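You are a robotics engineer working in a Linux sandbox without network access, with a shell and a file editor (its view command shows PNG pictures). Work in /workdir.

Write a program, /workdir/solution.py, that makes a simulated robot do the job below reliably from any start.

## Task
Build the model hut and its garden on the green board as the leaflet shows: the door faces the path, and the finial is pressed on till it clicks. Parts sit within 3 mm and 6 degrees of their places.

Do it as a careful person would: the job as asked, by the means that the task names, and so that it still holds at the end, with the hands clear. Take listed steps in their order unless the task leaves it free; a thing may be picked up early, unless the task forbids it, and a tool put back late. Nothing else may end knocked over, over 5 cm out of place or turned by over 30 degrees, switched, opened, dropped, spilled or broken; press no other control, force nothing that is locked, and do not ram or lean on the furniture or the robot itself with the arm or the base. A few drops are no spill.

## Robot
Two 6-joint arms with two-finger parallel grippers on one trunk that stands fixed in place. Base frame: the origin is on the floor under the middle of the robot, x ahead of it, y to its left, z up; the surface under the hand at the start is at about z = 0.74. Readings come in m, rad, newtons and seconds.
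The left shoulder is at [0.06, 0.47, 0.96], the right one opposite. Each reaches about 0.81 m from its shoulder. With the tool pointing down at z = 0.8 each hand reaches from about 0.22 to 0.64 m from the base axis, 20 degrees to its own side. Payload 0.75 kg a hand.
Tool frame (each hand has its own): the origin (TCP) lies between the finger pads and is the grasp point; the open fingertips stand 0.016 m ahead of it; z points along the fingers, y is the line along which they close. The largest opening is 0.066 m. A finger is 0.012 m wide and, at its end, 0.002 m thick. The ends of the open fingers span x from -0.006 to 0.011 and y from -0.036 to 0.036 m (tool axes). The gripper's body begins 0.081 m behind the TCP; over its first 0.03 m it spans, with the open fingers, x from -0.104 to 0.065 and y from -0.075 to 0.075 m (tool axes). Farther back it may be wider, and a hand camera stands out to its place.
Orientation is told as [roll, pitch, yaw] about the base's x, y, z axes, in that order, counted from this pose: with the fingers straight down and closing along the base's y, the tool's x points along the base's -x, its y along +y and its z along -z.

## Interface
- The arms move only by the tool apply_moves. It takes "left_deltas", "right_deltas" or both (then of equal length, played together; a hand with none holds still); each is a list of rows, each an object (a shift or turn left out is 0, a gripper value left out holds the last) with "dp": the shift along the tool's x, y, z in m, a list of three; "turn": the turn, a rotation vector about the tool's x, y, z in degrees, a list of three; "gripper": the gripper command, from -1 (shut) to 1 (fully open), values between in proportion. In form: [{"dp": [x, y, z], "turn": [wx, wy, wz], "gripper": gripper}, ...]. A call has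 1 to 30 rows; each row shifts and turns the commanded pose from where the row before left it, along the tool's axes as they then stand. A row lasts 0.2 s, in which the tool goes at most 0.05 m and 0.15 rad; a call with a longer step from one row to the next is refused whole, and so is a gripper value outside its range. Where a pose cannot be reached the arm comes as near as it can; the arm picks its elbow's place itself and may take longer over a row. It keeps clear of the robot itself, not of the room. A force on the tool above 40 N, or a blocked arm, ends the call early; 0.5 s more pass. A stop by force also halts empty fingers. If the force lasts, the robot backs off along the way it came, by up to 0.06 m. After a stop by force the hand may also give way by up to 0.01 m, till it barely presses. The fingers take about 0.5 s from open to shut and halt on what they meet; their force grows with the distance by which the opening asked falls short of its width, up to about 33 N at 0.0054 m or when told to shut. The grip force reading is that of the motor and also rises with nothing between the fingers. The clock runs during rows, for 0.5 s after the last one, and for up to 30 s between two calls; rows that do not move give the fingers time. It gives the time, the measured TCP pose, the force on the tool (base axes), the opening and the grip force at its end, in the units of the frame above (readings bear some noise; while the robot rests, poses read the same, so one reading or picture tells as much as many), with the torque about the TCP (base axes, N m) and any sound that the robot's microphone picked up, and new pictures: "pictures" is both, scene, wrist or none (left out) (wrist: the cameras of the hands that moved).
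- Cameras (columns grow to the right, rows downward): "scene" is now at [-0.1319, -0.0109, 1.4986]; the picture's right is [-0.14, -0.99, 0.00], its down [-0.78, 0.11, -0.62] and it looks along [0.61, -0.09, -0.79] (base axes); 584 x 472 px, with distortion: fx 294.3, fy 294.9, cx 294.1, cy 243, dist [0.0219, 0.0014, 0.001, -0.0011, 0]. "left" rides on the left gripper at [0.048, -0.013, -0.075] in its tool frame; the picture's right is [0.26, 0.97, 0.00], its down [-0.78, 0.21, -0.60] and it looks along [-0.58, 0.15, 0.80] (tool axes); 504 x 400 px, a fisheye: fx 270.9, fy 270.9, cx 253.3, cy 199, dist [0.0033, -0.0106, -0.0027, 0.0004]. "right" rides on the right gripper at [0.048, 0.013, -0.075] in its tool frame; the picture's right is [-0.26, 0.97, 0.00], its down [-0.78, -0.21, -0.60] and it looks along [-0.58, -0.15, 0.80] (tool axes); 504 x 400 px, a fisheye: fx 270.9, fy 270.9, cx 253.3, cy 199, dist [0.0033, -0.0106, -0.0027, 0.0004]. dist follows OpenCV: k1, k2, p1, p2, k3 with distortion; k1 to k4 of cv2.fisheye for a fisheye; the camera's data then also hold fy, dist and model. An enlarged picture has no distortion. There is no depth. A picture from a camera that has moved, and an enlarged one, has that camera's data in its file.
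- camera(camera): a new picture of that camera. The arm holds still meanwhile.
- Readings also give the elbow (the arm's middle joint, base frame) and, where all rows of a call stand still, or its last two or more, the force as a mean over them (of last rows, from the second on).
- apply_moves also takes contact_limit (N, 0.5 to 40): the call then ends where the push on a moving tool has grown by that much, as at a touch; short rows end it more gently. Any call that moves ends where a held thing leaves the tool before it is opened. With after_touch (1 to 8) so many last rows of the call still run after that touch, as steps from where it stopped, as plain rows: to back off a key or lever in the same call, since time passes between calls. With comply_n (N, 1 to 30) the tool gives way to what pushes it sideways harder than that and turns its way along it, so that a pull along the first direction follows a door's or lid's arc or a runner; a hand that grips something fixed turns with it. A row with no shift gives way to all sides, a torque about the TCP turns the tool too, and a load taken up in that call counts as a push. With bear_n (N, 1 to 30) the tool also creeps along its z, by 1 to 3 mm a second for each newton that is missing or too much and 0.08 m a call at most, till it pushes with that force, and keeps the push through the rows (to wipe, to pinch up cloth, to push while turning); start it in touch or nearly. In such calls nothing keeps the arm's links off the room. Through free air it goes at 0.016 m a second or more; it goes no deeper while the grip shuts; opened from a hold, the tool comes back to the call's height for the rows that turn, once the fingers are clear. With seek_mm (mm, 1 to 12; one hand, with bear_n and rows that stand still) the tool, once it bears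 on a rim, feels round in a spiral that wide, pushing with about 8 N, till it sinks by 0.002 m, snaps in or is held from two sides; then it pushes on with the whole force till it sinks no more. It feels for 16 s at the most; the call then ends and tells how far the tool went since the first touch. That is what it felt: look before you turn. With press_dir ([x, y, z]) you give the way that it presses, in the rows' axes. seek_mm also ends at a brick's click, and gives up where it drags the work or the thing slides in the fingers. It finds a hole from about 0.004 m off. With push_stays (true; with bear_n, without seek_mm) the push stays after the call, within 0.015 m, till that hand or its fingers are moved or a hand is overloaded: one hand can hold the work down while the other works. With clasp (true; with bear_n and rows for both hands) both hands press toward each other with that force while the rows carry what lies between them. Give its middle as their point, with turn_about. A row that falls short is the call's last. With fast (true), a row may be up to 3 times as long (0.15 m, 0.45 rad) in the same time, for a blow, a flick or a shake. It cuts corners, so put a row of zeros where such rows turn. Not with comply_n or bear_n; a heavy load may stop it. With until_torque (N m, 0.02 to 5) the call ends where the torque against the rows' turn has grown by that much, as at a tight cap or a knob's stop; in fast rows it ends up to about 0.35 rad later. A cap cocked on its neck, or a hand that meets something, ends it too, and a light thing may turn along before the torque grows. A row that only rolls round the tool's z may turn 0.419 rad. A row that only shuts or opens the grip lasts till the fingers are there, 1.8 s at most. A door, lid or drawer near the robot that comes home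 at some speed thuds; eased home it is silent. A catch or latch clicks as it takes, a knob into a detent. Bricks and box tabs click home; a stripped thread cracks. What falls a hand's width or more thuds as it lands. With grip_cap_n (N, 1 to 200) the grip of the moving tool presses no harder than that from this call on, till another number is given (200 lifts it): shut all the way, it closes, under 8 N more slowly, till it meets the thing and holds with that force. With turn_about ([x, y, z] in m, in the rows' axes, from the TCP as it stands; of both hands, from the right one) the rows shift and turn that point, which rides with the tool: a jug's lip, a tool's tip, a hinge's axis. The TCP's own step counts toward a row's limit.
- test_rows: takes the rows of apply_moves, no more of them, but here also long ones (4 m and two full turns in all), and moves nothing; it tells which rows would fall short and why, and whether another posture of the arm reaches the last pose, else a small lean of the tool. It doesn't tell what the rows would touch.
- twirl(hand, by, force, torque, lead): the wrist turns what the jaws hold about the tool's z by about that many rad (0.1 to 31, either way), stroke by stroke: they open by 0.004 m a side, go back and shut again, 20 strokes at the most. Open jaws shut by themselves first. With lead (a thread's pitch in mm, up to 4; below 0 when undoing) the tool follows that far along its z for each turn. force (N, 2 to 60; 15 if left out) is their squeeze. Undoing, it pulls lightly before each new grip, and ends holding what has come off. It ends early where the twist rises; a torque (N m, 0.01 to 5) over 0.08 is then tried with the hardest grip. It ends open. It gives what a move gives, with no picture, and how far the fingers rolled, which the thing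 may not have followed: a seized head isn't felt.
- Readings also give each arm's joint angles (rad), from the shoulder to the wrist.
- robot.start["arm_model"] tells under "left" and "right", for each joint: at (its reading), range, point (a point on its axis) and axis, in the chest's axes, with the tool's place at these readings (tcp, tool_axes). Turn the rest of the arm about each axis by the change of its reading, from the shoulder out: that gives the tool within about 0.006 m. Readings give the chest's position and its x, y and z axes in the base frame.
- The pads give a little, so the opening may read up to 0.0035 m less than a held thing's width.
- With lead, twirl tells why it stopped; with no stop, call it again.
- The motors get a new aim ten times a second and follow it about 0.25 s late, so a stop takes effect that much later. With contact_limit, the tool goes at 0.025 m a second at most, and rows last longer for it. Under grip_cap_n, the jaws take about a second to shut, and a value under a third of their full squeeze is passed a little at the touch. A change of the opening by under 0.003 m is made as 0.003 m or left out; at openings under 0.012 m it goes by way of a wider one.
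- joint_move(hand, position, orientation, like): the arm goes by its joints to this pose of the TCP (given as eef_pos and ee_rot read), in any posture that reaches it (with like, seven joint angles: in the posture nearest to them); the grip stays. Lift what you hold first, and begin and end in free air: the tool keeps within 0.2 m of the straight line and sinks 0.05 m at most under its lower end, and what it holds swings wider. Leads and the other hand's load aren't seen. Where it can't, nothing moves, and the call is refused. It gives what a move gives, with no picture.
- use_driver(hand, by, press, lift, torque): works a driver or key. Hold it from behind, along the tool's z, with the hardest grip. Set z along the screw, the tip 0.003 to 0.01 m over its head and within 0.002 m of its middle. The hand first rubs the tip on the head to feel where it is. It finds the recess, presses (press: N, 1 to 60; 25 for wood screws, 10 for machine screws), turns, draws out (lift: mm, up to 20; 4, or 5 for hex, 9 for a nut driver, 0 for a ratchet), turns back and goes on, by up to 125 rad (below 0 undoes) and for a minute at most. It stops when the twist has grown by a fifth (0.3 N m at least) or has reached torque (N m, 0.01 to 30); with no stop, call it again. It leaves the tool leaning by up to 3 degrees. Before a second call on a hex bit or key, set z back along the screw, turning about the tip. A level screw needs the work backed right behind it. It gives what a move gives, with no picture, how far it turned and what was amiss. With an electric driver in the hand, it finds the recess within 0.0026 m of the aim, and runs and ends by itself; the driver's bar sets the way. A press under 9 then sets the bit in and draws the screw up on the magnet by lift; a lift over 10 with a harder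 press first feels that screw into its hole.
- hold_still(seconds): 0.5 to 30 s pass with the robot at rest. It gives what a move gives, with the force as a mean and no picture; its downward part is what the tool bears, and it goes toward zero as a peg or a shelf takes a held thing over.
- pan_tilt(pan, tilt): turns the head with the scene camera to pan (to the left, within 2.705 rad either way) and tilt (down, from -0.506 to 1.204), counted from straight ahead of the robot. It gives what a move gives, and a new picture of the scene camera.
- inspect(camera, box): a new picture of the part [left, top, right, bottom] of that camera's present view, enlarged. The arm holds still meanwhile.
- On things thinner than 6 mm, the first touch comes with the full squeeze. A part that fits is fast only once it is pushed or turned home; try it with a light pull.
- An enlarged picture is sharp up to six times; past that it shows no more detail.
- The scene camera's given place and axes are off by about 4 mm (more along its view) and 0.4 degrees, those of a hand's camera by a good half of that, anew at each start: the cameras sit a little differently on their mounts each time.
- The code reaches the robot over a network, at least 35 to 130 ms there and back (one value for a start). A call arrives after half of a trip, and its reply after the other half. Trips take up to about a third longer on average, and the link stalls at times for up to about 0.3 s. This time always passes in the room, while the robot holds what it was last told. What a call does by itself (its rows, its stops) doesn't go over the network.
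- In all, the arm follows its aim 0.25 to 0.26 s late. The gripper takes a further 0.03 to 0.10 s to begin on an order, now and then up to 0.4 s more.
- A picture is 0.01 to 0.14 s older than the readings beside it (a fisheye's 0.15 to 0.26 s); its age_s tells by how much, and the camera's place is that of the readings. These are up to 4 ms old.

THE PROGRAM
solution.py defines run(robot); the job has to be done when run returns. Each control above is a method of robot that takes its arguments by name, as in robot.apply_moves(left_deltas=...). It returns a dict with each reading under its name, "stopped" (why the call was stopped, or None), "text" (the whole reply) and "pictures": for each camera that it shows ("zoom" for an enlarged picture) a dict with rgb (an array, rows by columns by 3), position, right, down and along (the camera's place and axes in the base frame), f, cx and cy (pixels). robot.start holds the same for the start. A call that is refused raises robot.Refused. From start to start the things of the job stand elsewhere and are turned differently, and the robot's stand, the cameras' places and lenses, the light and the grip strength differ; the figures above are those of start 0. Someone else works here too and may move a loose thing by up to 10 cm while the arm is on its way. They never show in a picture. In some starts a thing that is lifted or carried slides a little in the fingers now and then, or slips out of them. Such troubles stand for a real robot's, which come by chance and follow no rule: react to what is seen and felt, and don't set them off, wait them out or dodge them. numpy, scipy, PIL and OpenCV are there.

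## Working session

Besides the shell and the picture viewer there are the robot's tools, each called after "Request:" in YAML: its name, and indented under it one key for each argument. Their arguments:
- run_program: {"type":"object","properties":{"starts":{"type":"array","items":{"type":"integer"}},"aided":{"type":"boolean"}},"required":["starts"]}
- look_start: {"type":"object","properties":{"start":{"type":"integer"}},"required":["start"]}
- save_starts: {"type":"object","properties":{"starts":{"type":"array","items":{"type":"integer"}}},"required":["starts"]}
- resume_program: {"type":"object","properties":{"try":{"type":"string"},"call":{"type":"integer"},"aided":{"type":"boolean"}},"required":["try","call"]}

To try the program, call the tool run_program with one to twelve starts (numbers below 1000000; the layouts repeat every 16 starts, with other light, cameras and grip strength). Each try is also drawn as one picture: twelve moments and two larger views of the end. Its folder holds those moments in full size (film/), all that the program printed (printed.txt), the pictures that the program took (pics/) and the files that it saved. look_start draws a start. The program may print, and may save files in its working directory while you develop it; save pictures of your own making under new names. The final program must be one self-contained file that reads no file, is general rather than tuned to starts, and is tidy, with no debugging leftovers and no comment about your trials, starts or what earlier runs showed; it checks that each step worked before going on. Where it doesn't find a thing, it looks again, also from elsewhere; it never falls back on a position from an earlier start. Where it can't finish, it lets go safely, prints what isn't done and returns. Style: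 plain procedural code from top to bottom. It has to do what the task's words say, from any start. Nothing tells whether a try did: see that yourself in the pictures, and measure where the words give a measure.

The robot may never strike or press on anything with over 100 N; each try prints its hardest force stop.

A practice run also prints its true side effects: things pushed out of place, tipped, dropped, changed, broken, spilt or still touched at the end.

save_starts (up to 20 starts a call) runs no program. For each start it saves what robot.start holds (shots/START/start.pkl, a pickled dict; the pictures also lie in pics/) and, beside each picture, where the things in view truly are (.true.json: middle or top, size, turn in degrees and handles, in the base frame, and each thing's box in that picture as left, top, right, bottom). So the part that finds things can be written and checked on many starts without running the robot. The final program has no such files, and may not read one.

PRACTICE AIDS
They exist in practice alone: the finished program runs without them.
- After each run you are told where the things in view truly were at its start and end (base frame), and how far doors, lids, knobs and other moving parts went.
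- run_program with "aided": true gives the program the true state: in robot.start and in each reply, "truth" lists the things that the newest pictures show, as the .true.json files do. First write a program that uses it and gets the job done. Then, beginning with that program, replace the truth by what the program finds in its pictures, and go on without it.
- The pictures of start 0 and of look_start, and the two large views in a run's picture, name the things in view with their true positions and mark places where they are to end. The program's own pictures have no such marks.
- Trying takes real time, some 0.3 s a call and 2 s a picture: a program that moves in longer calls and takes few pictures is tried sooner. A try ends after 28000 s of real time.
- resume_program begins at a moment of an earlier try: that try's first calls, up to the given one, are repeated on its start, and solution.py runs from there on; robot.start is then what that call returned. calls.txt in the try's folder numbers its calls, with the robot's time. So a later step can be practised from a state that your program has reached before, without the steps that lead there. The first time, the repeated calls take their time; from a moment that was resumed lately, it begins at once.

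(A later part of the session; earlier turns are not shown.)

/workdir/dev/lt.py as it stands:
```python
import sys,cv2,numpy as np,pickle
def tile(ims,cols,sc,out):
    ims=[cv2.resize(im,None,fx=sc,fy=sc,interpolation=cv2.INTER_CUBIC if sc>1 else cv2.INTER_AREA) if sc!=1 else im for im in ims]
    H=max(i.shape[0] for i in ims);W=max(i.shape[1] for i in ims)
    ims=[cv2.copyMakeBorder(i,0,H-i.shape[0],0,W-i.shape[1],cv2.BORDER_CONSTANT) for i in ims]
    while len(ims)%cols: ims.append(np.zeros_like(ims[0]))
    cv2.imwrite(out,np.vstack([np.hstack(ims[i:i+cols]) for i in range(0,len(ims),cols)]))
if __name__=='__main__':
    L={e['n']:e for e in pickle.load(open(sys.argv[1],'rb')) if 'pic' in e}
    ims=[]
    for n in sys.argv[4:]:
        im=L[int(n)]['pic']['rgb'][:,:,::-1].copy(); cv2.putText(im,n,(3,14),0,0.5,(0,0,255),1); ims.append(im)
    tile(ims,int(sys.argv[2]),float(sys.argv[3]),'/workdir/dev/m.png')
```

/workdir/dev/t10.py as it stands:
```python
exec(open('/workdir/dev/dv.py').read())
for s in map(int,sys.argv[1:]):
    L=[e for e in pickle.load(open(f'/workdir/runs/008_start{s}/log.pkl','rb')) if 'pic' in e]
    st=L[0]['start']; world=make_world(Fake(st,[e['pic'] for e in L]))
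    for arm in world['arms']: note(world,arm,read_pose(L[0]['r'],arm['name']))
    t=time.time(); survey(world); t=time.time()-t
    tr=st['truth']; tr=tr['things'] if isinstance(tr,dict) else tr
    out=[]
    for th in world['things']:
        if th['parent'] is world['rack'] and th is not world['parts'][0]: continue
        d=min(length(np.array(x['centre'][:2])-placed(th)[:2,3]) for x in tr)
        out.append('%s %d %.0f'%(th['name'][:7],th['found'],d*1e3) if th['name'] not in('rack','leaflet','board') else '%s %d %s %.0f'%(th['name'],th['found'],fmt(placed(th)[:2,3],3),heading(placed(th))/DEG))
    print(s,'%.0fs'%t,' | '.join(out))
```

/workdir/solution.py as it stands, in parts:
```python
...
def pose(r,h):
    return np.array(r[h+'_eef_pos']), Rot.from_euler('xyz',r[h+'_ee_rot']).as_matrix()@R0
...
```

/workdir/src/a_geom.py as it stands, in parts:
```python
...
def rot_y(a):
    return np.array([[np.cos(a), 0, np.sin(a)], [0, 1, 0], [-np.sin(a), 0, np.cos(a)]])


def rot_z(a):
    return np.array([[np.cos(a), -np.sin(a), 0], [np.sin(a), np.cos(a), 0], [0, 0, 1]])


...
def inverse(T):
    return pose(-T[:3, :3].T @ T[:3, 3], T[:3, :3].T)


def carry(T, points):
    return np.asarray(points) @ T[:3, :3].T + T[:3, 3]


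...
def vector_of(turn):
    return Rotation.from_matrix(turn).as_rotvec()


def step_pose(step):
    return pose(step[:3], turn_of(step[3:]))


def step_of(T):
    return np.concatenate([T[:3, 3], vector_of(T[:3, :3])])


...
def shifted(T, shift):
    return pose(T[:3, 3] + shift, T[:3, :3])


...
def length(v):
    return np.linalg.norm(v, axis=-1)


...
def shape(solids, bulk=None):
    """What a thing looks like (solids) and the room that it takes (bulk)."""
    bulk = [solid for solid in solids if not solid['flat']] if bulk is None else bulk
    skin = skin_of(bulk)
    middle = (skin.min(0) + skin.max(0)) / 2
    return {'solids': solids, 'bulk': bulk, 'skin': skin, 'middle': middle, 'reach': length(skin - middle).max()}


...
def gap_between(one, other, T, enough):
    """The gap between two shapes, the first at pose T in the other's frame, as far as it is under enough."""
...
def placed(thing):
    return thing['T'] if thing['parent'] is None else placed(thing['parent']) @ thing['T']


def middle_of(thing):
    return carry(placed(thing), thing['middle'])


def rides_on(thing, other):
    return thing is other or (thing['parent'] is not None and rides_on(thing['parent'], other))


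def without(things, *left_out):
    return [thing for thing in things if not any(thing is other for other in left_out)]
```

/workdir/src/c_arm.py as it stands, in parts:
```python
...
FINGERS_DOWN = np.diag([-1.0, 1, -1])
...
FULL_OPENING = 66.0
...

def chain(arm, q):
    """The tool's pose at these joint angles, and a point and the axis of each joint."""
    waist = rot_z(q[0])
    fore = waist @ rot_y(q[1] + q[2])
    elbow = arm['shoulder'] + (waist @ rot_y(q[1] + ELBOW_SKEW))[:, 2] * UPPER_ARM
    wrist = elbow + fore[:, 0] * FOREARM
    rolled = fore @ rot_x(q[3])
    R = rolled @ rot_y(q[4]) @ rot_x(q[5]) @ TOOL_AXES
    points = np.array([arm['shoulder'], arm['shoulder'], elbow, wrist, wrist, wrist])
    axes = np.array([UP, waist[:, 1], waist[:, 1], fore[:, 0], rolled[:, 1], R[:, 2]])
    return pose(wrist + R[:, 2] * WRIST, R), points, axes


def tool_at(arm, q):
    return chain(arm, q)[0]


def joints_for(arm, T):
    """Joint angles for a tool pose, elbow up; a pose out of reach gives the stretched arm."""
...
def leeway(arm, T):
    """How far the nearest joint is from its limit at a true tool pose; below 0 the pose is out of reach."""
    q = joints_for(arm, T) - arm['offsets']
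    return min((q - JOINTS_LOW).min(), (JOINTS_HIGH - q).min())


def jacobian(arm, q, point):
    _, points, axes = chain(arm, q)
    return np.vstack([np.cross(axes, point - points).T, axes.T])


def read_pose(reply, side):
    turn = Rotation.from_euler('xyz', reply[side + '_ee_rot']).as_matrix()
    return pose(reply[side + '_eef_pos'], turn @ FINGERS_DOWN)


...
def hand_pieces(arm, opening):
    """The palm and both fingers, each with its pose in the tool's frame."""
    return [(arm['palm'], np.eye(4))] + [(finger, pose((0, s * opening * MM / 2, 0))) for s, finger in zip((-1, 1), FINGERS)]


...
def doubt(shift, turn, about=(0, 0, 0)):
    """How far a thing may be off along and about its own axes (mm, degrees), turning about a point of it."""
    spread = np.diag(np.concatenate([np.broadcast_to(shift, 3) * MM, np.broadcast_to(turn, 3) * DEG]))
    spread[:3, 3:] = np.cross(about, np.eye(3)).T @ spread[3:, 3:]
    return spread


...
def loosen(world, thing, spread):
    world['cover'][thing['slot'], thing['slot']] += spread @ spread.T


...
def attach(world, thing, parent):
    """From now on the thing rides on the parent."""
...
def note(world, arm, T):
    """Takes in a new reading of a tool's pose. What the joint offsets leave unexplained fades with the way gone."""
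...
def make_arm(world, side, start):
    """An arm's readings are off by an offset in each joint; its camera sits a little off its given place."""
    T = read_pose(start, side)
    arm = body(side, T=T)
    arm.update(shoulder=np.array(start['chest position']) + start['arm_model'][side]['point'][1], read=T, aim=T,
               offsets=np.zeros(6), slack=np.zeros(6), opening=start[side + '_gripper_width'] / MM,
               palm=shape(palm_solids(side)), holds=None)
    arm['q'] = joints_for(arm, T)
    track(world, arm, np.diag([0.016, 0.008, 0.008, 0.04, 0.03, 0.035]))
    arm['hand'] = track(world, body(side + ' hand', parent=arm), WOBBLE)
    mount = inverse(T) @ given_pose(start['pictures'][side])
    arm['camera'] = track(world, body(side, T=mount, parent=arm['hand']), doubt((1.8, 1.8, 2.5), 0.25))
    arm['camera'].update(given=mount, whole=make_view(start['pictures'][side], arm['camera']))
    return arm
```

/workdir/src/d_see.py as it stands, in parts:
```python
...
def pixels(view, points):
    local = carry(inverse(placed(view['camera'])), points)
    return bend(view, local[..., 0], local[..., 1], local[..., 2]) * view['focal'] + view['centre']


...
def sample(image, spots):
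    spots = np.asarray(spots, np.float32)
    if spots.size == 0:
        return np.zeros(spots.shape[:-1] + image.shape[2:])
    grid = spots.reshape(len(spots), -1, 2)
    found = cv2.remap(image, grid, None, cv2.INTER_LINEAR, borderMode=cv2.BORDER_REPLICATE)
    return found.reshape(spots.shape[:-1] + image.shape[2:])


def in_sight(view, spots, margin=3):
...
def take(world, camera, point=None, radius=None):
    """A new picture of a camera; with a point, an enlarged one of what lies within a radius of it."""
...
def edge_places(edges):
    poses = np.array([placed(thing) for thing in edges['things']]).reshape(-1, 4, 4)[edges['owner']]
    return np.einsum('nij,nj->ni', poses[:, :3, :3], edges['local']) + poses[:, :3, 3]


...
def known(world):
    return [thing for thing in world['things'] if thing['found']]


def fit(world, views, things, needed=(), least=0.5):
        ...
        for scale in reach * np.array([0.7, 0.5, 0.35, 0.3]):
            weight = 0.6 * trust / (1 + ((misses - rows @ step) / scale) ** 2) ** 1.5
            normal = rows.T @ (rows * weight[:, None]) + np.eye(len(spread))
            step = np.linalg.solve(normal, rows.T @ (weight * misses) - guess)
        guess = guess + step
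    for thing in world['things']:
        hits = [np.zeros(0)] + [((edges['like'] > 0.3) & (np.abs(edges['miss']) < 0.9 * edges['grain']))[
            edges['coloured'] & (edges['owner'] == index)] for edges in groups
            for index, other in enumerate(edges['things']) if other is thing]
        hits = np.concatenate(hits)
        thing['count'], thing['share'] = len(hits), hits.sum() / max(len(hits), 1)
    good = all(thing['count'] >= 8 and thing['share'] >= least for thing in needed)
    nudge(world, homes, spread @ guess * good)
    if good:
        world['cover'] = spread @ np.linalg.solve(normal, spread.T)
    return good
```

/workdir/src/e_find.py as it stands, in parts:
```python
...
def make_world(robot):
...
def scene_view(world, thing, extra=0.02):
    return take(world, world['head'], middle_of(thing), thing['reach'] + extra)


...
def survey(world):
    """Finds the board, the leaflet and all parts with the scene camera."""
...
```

```bash
cd /workdir; python3 - <<'EOF'
s=open('/workdir/src/d_see.py').read()
s=s.replace('''    grid = spots.reshape(len(spots), -1, 2)
    found = cv2.remap(image, grid, None, cv2.INTER_LINEAR, borderMode=cv2.BORDER_REPLICATE)
    return found.reshape(spots.shape[:-1] + image.shape[2:])
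''','''    grid = spots.reshape(len(spots), -1, 2)
    found = [cv2.remap(image, grid[k:k + 30000], None, cv2.INTER_LINEAR, borderMode=cv2.BORDER_REPLICATE)
             for k in range(0, len(grid), 30000)]
    return np.concatenate(found).reshape(spots.shape[:-1] + image.shape[2:])
''')
open('/workdir/src/d_see.py','w').write(s)
EOF
export OMP_NUM_THREADS=1 OPENBLAS_NUM_THREADS=1; python3 dev/t10.py 17 19 21 25 2>&1 | tail -5 & python3 dev/t10.py 26 27 28 31 2>&1 | tail -5; wait
```

```text
26 18s board 1 [0.482 -0.003] 26 | leaflet 1 [0.705 -0.048] -95 | rack 1 [0.443 0.302] -90 | stand 0 8 | post 1 3 | trunk 0 8 | large r 1 4 | medium  1 4 | small r 1 4 | wide cr 1 4 | small c 1 3
27 17s board 1 [0.412 0.040] 162 | leaflet 1 [0.670 0.031] -87 | rack 1 [0.394 0.355] -90 | stand 0 6 | post 1 2 | trunk 0 6 | large r 1 2 | medium  1 2 | small r 1 3 | wide cr 1 2 | small c 1 2
28 17s board 1 [0.509 0.103] -82 | leaflet 1 [0.698 0.089] -95 | rack 1 [0.442 0.405] -90 | stand 0 6 | post 1 3 | trunk 0 6 | large r 1 0 | medium  1 1 | small r 1 1 | wide cr 1 1 | small c 1 0
31 16s board 1 [0.526 0.090] 11 | leaflet 1 [0.754 0.129] -83 | rack 1 [0.502 0.397] -90 | stand 1 11 | post 1 11 | trunk 1 11 | large r 1 10 | medium  1 10 | small r 1 10 | wide cr 1 9 | small c 1 10
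17 18s board 1 [0.453 0.001] -8 | leaflet 1 [0.680 -0.039] -77 | rack 1 [0.397 0.298] -90 | stand 0 6 | post 1 7 | trunk 0 6 | large r 1 8 | medium  1 8 | small r 1 8 | wide cr 1 8 | small c 1 8
19 17s board 1 [0.378 -0.057] -87 | leaflet 1 [0.624 -0.036] -83 | rack 1 [0.397 0.257] -90 | stand 0 6 | post 1 3 | trunk 0 6 | large r 1 3 | medium  1 3 | small r 1 3 | wide cr 1 3 | small c 1 3
21 17s board 1 [0.443 0.063] -180 | leaflet 1 [0.661 0.076] -93 | rack 1 [0.396 0.353] -90 | stand 0 4 | post 1 1 | trunk 0 4 | large r 1 6 | medium  1 7 | small r 1 7 | wide cr 1 6 | small c 1 7
25 16s board 1 [0.420 -0.116] -15 | leaflet 1 [0.687 -0.104] -76 | rack 1 [0.393 0.199] -90 | stand 1 9 | post 1 7 | trunk 1 9 | large r 1 8 | medium  1 8 | small r 1 9 | wide cr 1 8 | small c 1 9
```

```bash
cd /workdir; python3 - <<'EOF'
s=open('/workdir/src/d_see.py').read()
s=s.replace("for index, other in enumerate(edges['things']) if other is thing]","for index, other in enumerate(edges['things']) if rides_on(other, thing)]")
open('/workdir/src/d_see.py','w').write(s)
s=open('/workdir/src/c_arm.py').read()
s=s.replace("slack=np.zeros(6)","sag=SAG.copy()")
s=s.replace("\n\ndef chain(","""SAG = np.array([0.0, -0.011, 0.006, 0.0, -0.003, 0.0])
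FRICTION = np.array([0.002, 0.012, 0.010, 0.004, 0.005, 0.005])


def chain(""",1).replace("2.92])\nSAG","2.92])\nSAG")
open('/workdir/src/c_arm.py','w').write(s)
EOF
cat > src/f_move.py <<'EOF'


# ---------------------------------------------------------------- moving an arm

def true_joints(arm, T=None):
    """The readings at which the hand will truly be at a pose, the present one if none is given."""
    return arm['q'] if T is None else joints_for(arm, T @ inverse(arm['hand']['T'])) - arm['offsets']


def hand_at(arm, q):
    return tool_at(arm, q + arm['offsets'])


def lag_of(arm):
    """How far each joint is from its aim, its usual sag aside."""
    return joints_for(arm, arm['aim']) - arm['q'] - arm['sag']


def play(world, arm, rows, **options):
    """Runs rows, takes in the readings, and tells whether the rows ran to their end."""
    for first in range(0, len(rows), 30):
        reply = world['robot'].apply_moves(**{arm['name'] + '_deltas': rows[first:first + 30]}, **options)
        for row in rows[first:first + 30]:
            arm['aim'] = arm['aim'] @ step_pose(np.concatenate([row.get('dp', np.zeros(3)), np.radians(row.get('turn', np.zeros(3)))]))
        note(world, arm, read_pose(reply, arm['name']))
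        arm['opening'] = reply[arm['name'] + '_gripper_width'] / MM
        arm['force'] = np.array(reply[arm['name'] + '_force'])
        world['reply'] = reply
        if reply['stopped'] or 'out of reach' in reply['text']:
            arm['aim'] = arm['read']
            return False
    return True


def rows_through(arm, aims, pace):
    """Rows that take the aim through these joint angles, at most pace mm a row."""
    rows, T, q = [], arm['aim'], joints_for(arm, arm['aim'])
    for aim in aims:
        if aim is None:
            rows.append({})
            continue
        way = [tool_at(arm, between) for between in np.linspace(q, aim, 7)]
        steps = np.array([step_of(inverse(a) @ b) for a, b in zip(way, way[1:])])
        count = int(np.ceil(6 * max(length(steps[:, :3]).max() / (pace * MM), length(steps[:, 3:]).max() / (0.0033 * pace), 1e-6)))
        for between in np.linspace(q, aim, count + 1)[1:]:
            following = tool_at(arm, between)
            step = step_of(inverse(T) @ following)
            rows.append({'dp': step[:3].tolist(), 'turn': np.degrees(step[3:]).tolist()})
            T = following
        q = aim
    return rows


def follow(world, arm, path, pace=40.0, rest=1):
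    """Takes the joints through a path of readings, aiming ahead by what sag and friction hold back."""
    aims, q = [], arm['q']
    slack = np.clip(lag_of(arm), -FRICTION, FRICTION)
    for goal in path:
        if goal is not None:
            slack = np.clip(slack + 2 * (goal - q), -FRICTION, FRICTION)
            q = goal
        aims.append(None if goal is None else goal + arm['sag'] + slack)
    return play(world, arm, rows_through(arm, aims, pace) + [{}] * rest)


def straight(arm, start, goal, step=0.008):
    """Readings along the straight way between two poses of the hand."""
    way = step_of(inverse(start) @ goal)
    count = 1 + int(max(length(way[:3]) / step, length(way[3:]) / 0.1))
    return [true_joints(arm, start @ step_pose(way * k / count)) for k in range(1, count + 1)]


def error_of(arm, goal, point):
    """The shift of a point of the hand and the turn that would bring the hand to the goal, in the room's axes."""
    T = placed(arm['hand'])
    return np.concatenate([carry(goal, point) - carry(T, point), vector_of(goal[:3, :3] @ T[:3, :3].T)])


def correct(world, arm, error, point, care, pace=8.0):
    """One step of feedback: takes up the error, above all along the axes that are cared for (mm, degrees),
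    and mostly with the joints that follow small steps well."""
    effect = jacobian(arm, arm['q'] + arm['offsets'], carry(placed(arm['hand']), point))
    weight = 1 / (np.array(care) * np.repeat([MM, DEG], 3))
    rows = effect * weight[:, None]
    stiff = np.diag(1 / np.array([0.012, 0.004, 0.004, 0.004, 0.012, 0.012]) ** 2)
    step = np.linalg.solve(rows.T @ rows + stiff / (1 + length(weight * error)), rows.T @ (weight * error))
    slack = np.clip(lag_of(arm), -FRICTION, FRICTION)
    taken_up = (np.sign(step) * FRICTION - slack) * np.clip(np.abs(step) / 0.002, 0, 0.8)
    return play(world, arm, rows_through(arm, [joints_for(arm, arm['aim']) + 0.85 * step + taken_up], pace) + [{}])


def settle(world, arm, goal, point, care, tries=6):
    """Corrects till the hand is within the cared-for bounds of the goal."""
    for _ in range(tries):
        error = error_of(arm, goal, point)
        if np.all(np.abs(error) < np.array(care) * np.repeat([MM, DEG], 3)):
            return True
        correct(world, arm, error, point, care)
    return False


def set_grip(world, arm, opening, **options):
    return play(world, arm, [{'gripper': float(np.clip(opening / (FULL_OPENING / 2) - 1, -1, 1))}, {}, {}], **options)


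# ---------------------------------------------------------------- free ways

def obstacles(world, arm, *left_out):
    """The shapes that the arm has to keep clear of, each with the inverse of its pose."""
    things = [thing for thing in without(known(world), *left_out) if not rides_on(thing, arm)]
    found = [(thing, inverse(placed(thing))) for thing in things]
    for other in without(world['arms'], arm):
        found += [(piece, inverse(placed(other['hand']) @ at)) for piece, at in hand_pieces(other, other['opening'])]
    return found


def clearance(pieces, poses, fixed, enough=0.03):
    """The least gap that pieces riding on a hand leave to the table and the obstacles, over poses of the hand."""
    middles = np.array([carry(inverse(back), form['middle']) for form, back in fixed]).reshape(-1, 3)
    reaches = np.array([form['reach'] for form, _ in fixed])
    for T in poses:
        for piece, at in pieces:
            here = T @ at
            enough = min(enough, (piece['skin'] @ here[2, :3]).min() + here[2, 3] - TABLE_Z)
            for k in np.flatnonzero(length(middles - carry(here, piece['middle'])) < reaches + piece['reach'] + enough):
                enough = gap_between(piece, fixed[k][0], fixed[k][1] @ here, enough)
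            if enough < -0.002:
                return enough
    return enough


def carried(arm):
    return hand_pieces(arm, arm['opening']) + ([] if arm['holds'] is None else [(arm['holds'], arm['holds']['T'])])


def travel(world, arm, goal, pace=40.0):
    """Goes to a pose by the lowest way that keeps clear of all that is known."""
    start, end = arm['q'], true_joints(arm, goal)
    pieces, fixed = carried(arm), obstacles(world, arm)
    ends = [clearance(pieces, [hand_at(arm, q)], fixed) for q in (start, end)]
    best = None
    for rise in (0.0, 0.02, 0.04, 0.07, 0.1, 0.14, 0.19, 0.25):
        path = [start, end]
        if rise > 0:
            top = max(hand_at(arm, q)[2, 3] for q in path) + rise - 0.02
            path = [start, raised(arm, start, top), raised(arm, end, top), end]
        way = np.concatenate([np.linspace(a, b, 2 + int(length((b - a) * (0.6, 0.6, 0.4, 0.2, 0.2, 0.1)) / 0.012))
                              for a, b in zip(path, path[1:])])
        poses = [hand_at(arm, q) for q in way]
        spare = min(clearance(pieces, [T], fixed) - min([0.018] + [gap - 0.002 + 0.3 * length((T - poses[k])[:3, 3])
                                                                  for gap, k in zip(ends, (0, -1))]) for T in poses)
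        if best is None or spare > best[0]:
            best = spare, path
        if spare >= 0:
            break
    path = best[1]
    return follow(world, arm, path[1:] if len(path) == 2 else [path[1], None, path[2], None, path[3]], pace)


def raised(arm, q, height):
    """Readings with the hand straight above where it is at q, or swung up from the shoulder if that is out of reach."""
    T = hand_at(arm, q)
    rise = max(height - T[2, 3], 0.0)
    for share in (1.0, 0.75, 0.5, 0.25, 0.0):
        above = shifted(T, UP * rise * share)
        if leeway(arm, above) > -0.03:
            break
    return true_joints(arm, above) - (0, rise * (1 - share) / length(T[:2, 3] - arm['shoulder'][:2]), 0, 0, 0, 0)


def park(world, arm):
    goal = pose((0.3, np.sign(arm['shoulder'][1]) * 0.55, 1.08), FINGERS_DOWN)
    if length(error_of(arm, goal, np.zeros(3))[:3]) > 0.04:
        travel(world, arm, goal)


def pointing(heading_of_tilt, tilt, roll):
    """A hand's turn: fingers leaning by tilt towards a heading, rolled about their own axis."""
    return rot_z(heading_of_tilt) @ rot_y(-tilt) @ FINGERS_DOWN @ rot_z(roll)


def calibrate(world, arm):
    """Looks at the board and at the arm's own tray from several sides, which tells how its readings are off."""
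    near = sorted(world['parts'], key=lambda part: length(middle_of(part) - arm['shoulder']))
    tray = np.mean([middle_of(part) for part in near if part['found'] and middle_of(part)[1] * arm['shoulder'][1] > 0], 0)
    board = middle_of(world['board'])
    plan = [(board, 0, 0), (board, 80, 25), (board, 155, -15), (tray, 110, 0), (tray, 10, 30), (tray, -80, -30),
            (board, -150, 20), (board, -70, -25)]
    for count, (target, roll, swing) in enumerate(plan):
        away = np.arctan2(*(target - arm['shoulder'])[1::-1])
        for tilt, back in [(tilt, back) for back in (0, 0.04, 0.08, 0.12) for tilt in (10, 20, 30, 40)]:
            turn = pointing(away + swing * DEG, tilt * DEG, roll * DEG)
            aside = (turn @ (0.07, 0, -0.1)) * (1, 1, 0) - back * rot_z(away)[:, 0]
            goal = pose(target * (1, 1, 0) + aside + UP * (TABLE_Z + 0.12 + 0.02 * (count < 2)), turn)
            if leeway(arm, goal) > 0.03 and clearance(carried(arm), [goal], obstacles(world, arm)) > 0.025:
                travel(world, arm, goal)
                fit(world, [take(world, arm['camera'])], known(world), [world['board']] if target is board else [], 0.45)
                break
EOF
cat > dev/hooks.py <<'EOF'


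# ======== dev hooks
import pickle, time, traceback, os
np.set_printoptions(linewidth=200,suppress=True,precision=2)
def fmt(v,p=1): return '['+' '.join(('%.'+str(p)+'f')%x for x in np.ravel(v))+']'
def sd(T):
    s=step_of(T); return fmt(s[:3]*1e3)+fmt(s[3:]/DEG)
DBG={'n':0,'log':open('log.txt','w'),'t':0,'calls':0,'steps':[]}
def log(*a): print('%d c%d t%.0f'%(DBG['n'],DBG['calls'],DBG['t']),*a,file=DBG['log'],flush=True)
def overlay(view,groups,sc=1.0,label=''):
    im=np.clip(view['rgb'][:,:,::-1],0,255).astype(np.uint8).copy()
    cs,_=cv2.findContours(view['hidden'].copy(),cv2.RETR_LIST,cv2.CHAIN_APPROX_SIMPLE)
    cv2.drawContours(im,cs,-1,(255,128,0),1)
    for e in groups:
        if e['view'] is not view or not len(e['owner']): continue
        sp=pixels(view,edge_places(e)); like=e.get('like',np.ones(len(sp)))*(np.abs(e.get('miss',0))<0.9*e['grain'])
        for p,l,c in zip(sp,like,e['coloured']):
            cv2.circle(im,tuple((p*16).astype(int)),13,((255,0,0) if c else (255,255,0)) if l>0.3 else ((0,0,255) if c else (255,0,255)),-1,cv2.LINE_AA,4)
    cv2.putText(im,label,(3,16),0,0.55,(0,0,255),2)
    return im
_all_edges=all_edges
def all_edges(*a):
    DBG['groups']=_all_edges(*a); return DBG['groups']
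_fit=fit
def fit(world,views,things,needed=(),least=0.5,**k):
    t=time.process_time(); before=[placed(x) for x in needed]
    ok=_fit(world,views,things,needed,least,**k); DBG['n']+=1; t=time.process_time()-t
    for i,v in enumerate(views): cv2.imwrite('f%03d_%d.jpg'%(DBG['n'],i),overlay(v,DBG['groups'],1,'%d %s'%(DBG['n'],ok)),[1,88])
    log('fit',[v['camera']['parent']['name'][0] for v in views],ok,'%.1fs'%t,' '.join('%s %.2f/%d %s'%(x['name'],x['share'],x['count'],sd(inverse(b)@placed(x))) for x,b in zip(needed,before)))
    return ok
class Spy:
    def __init__(s,robot): s.r=robot; s.start=robot.start; s.Refused=robot.Refused
    def __getattr__(s,name):
        def f(**k):
            r=getattr(s.r,name)(**k); DBG['calls']+=1; DBG['t']=r.get('t',DBG['t'])
            if r.get('stopped') or 'reach' in r['text'] or 'sound' in r['text'] or 'heard' in r['text']: log('REPLY',r.get('stopped'),[l for l in r['text'].split('\n') if not any(l.startswith(x) for x in('left_','right_','chest','head','t:'))])
            if 'truth' in r: DBG['truth']=r['truth']
            return r
        return f
_correct=correct
def correct(world,arm,error,point,care,*a,**k):
    T=placed(arm['hand']); q=arm['q']; aim=joints_for(arm,arm['aim']); lag=lag_of(arm)
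    r=_correct(world,arm,error,point,care,*a,**k)
    moved=-error_of(arm,T,point)
    log('  corr',fmt(error[:3]*1e3),fmt(error[3:]/DEG),'left',fmt((error-moved)[:3]*1e3),'lag',fmt(lag*1e3,0),'daim',fmt((joints_for(arm,arm['aim'])-aim)*1e3,0),'dq',fmt((arm['q']-q)*1e3,0),'F',fmt(arm['force'],0),'w%.1f'%arm['opening'])
    return r
def state(world):
    for arm in world['arms']:
        s=lambda x:np.sqrt(np.diag(world['cover'])[x['slot']])*1e3
        log(arm['name'],'dq',fmt(arm['offsets']*1e3,0),'+-',fmt(s(arm),0),'cam',sd(inverse(arm['camera']['given'])@arm['camera']['T']),'+-',fmt(s(arm['camera'])[:3]),'wob',sd(arm['hand']['T']))
    log('head',sd(inverse(world['head']['given'])@world['head']['T']),'board',sd(placed(world['board'])),'rack',sd(placed(world['rack'])))
def dump(world,name='world.pkl'):
    r=world.pop('robot'); pickle.dump(world,open(name,'wb')); world['robot']=r
def raw(world,cam,point=None,radius=None,tag=''):
    v=take(world,cam,point,radius); DBG['n']+=1
    cv2.imwrite('f%03d_0.jpg'%DBG['n'],cv2.putText(v['rgb'][:,:,::-1].astype(np.uint8).copy(),'%d %s'%(DBG['n'],tag),(3,16),0,0.55,(0,0,255),2),[1,92]); log('raw',tag)
    return v
EOF
cat > dev/mk.sh <<'EOF'
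#!/bin/bash
# mk.sh [experiment file]: sources + hooks + experiment
cd /workdir; cat src/[a-z]_*.py dev/hooks.py $1 > solution.py; python3 -m py_compile solution.py
EOF
chmod +x dev/mk.sh
cat > dev/v.py <<'EOF'
import sys,glob,cv2,os
sys.path.insert(0,'/workdir/dev')
from lt import tile
if os.path.exists('/workdir/dev/m.png'): os.remove('/workdir/dev/m.png')
d=sorted(glob.glob('/workdir/runs/'+sys.argv[1]+'*'))[-1]
fs=[f for n in sys.argv[4:] for f in sorted(glob.glob(d+'/f%03d_%s.jpg'%(int(n.split('.')[0]),n.split('.')[1] if '.' in n else '*')))]
tile([cv2.imread(f) for f in fs],int(sys.argv[2]),float(sys.argv[3]),'/workdir/dev/m.png')
EOF
cat > dev/e7.py <<'EOF'
def run(robot):
    world=make_world(Spy(robot))
    for arm in world['arms']: park(world,arm)
    survey(world); state(world)
    for arm in world['arms'][::-1]:
        calibrate(world,arm); state(world)
        if arm['name']=='right': park(world,arm)
    arm,other=world['arms']; post=world['parts'][3]
    G=pose((0,0,0.070),pointing(np.pi/2,0.2,0)); O=np.array([0,0,0.01])
    set_grip(world,arm,40)
    travel(world,arm,shifted(placed(post)@G,UP*0.045))
    fit(world,[take(world,arm['camera'])],known(world),[post])
    settle(world,arm,shifted(placed(post)@G,UP*0.035),O,(0.7,0.7,3,0.6,0.6,0.6))
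    fit(world,[take(world,arm['camera'],middle_of(post),0.06),scene_view(world,post)],known(world),[post])
    follow(world,arm,straight(arm,placed(arm['hand']),shifted(placed(post)@G,UP*0.003)),10)
    settle(world,arm,placed(post)@G,O,(0.4,0.4,1.0,0.5,0.5,0.5))
    fit(world,[take(world,arm['camera'],middle_of(post),0.06),scene_view(world,post)],known(world),[post])
    log('in hand',sd(G@inverse(placed(arm['hand']))@placed(post)))
    set_grip(world,arm,0); log('w',arm['opening'],world['reply']['left_grasp_force'])
    loosen(world,post,doubt(1,1,(0,0,0.01)))
    fit(world,[take(world,arm['camera'],middle_of(post),0.06),scene_view(world,post)],known(world),[post])
    log('in hand',sd(G@inverse(placed(arm['hand']))@placed(post)))
    attach(world,post,arm['hand']); arm['holds']=post
    follow(world,arm,straight(arm,placed(arm['hand']),shifted(placed(arm['hand']),UP*0.03)),10)
    loosen(world,post,doubt(0.5,1,(0,0,0.06)))
    fit(world,[take(world,arm['camera'],middle_of(post),0.06),scene_view(world,post)],known(world),[post])
    log('in hand',sd(G@post['T']),arm['opening'])
    # side views
    travel(world,arm,pose((0.40,0.05,0.95),pointing(0,0,0)))
    travel(world,other,pose((0.27,0.0,0.92),pointing(0.5,1.0,np.pi)))
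    tcp=placed(arm['hand'])[:3,3]
    raw(world,other['camera']); raw(world,other['camera'],tcp,0.04); raw(world,world['head'],tcp,0.06)
    park(world,other)
    board=world['board']
    seat=lambda:placed(board)@pose(np.r_[POST_HOLES[0],10]*MM)
    tip=post['T'][:3,3]
    travel(world,arm,shifted(seat()@inverse(post['T']),UP*0.035))
    def look():
        loosen(world,post,doubt(0.3,0.3,(0,0,0.06)))
        p=placed(post)[:3,3]
        fit(world,[take(world,arm['camera'],p+UP*0.015,0.06),take(world,world['head'],p+UP*0.02,0.08)],known(world),[post,board])
        log('in hand',sd(G@post['T']),'rel',sd(inverse(seat())@placed(post)))
    look()
    follow(world,arm,straight(arm,placed(arm['hand']),shifted(seat()@inverse(post['T']),UP*0.017)),10)
    settle(world,arm,shifted(seat()@inverse(post['T']),UP*0.015),post['T'][:3,3],(0.3,0.3,1.5,0.5,0.5,0.5))
    look()
    for i in range(14):
        e=error_of(arm,seat()@inverse(post['T']),post['T'][:3,3]); h=-e[2]
        e[2]=-min(h+0.001,0.0015 if length(e[:2])<0.0004 or h<0.008 else 0.0003)
        log('h %.1f'%(h*1e3))
        correct(world,arm,e,post['T'][:3,3],(0.2,0.2,0.7,0.5,0.5,0.5))
    look()
    set_grip(world,arm,30); attach(world,post,board); arm['holds']=None
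    follow(world,arm,straight(arm,placed(arm['hand']),shifted(placed(arm['hand']),UP*0.05)),10)
    loosen(world,post,doubt(1,1)); fit(world,[take(world,arm['camera']),scene_view(world,post)],known(world),[post]); log('rel',sd(inverse(seat())@placed(post)))
    state(world); dump(world)
EOF
dev/mk.sh dev/e7.py
```

```text
(no output)
```

Request:
run_program:
  starts: [0]

```text
start 0: the program ran to its end; ended at 197 s after 121 calls; force stops 0; side effects: none; picture: runs/009_start0/film.png
truly, at the start (base frame, m): green garden board middle [0.44, -0.047, 0.75], turned -86.0 degrees; grooved corner post middle [0.52, 0.345, 0.784], turned -90.0 degrees; grooved corner post middle [0.52, 0.285, 0.784], turned -90.0 degrees; grooved corner post middle [0.52, 0.225, 0.784], turned -90.0 degrees; grooved corner post middle [0.52, 0.165, 0.784], turned -90.0 degrees; plain wall panel middle [0.455, 0.2, 0.779], turned -90.0 degrees; window wall panel middle [0.39, 0.31, 0.779], turned -90.0 degrees; window wall panel middle [0.455, 0.31, 0.779], turned -90.0 degrees; door wall panel middle [0.39, 0.2, 0.779], turned -90.0 degrees; large roof tier middle [0.476, -0.301, 0.765], turned -83.0 degrees; medium roof tier middle [0.312, -0.317, 0.761], turned -83.0 degrees; small roof tier middle [0.296, -0.456, 0.763], turned -83.0 degrees; tree trunk middle [0.538, -0.434, 0.791], turned -83.0 degrees; wide tree crown middle [0.406, -0.452, 0.756], turned -83.0 degrees; small tree crown middle [0.482, -0.441, 0.758], turned -83.0 degrees; rain barrel middle [0.27, 0.31, 0.765], turned -90.0 degrees
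truly, at the end (base frame, m): green garden board middle [0.44, -0.047, 0.75], turned -86.0 degrees; grooved corner post middle [0.519, 0.345, 0.784], turned -90.0 degrees; grooved corner post middle [0.518, 0.285, 0.784], turned -90.0 degrees; grooved corner post middle [0.518, 0.225, 0.784], turned -90.0 degrees; grooved corner post middle [0.427, 0.025, 0.79], turned -87.0 degrees; plain wall panel middle [0.453, 0.201, 0.779], turned -90.0 degrees; window wall panel middle [0.389, 0.311, 0.779], turned -90.0 degrees; window wall panel middle [0.453, 0.311, 0.779], turned -90.0 degrees; door wall panel middle [0.388, 0.201, 0.779], turned -90.0 degrees; large roof tier middle [0.476, -0.301, 0.765], turned -83.0 degrees; medium roof tier middle [0.312, -0.317, 0.761], turned -83.0 degrees; small roof tier middle [0.296, -0.456, 0.763], turned -83.0 degrees; tree trunk middle [0.538, -0.434, 0.791], turned -83.0 degrees; wide tree crown middle [0.406, -0.452, 0.756], turned -83.0 degrees; small tree crown middle [0.482, -0.441, 0.758], turned -83.0 degrees; rain barrel middle [0.268, 0.311, 0.765], turned -90.0 degrees
```

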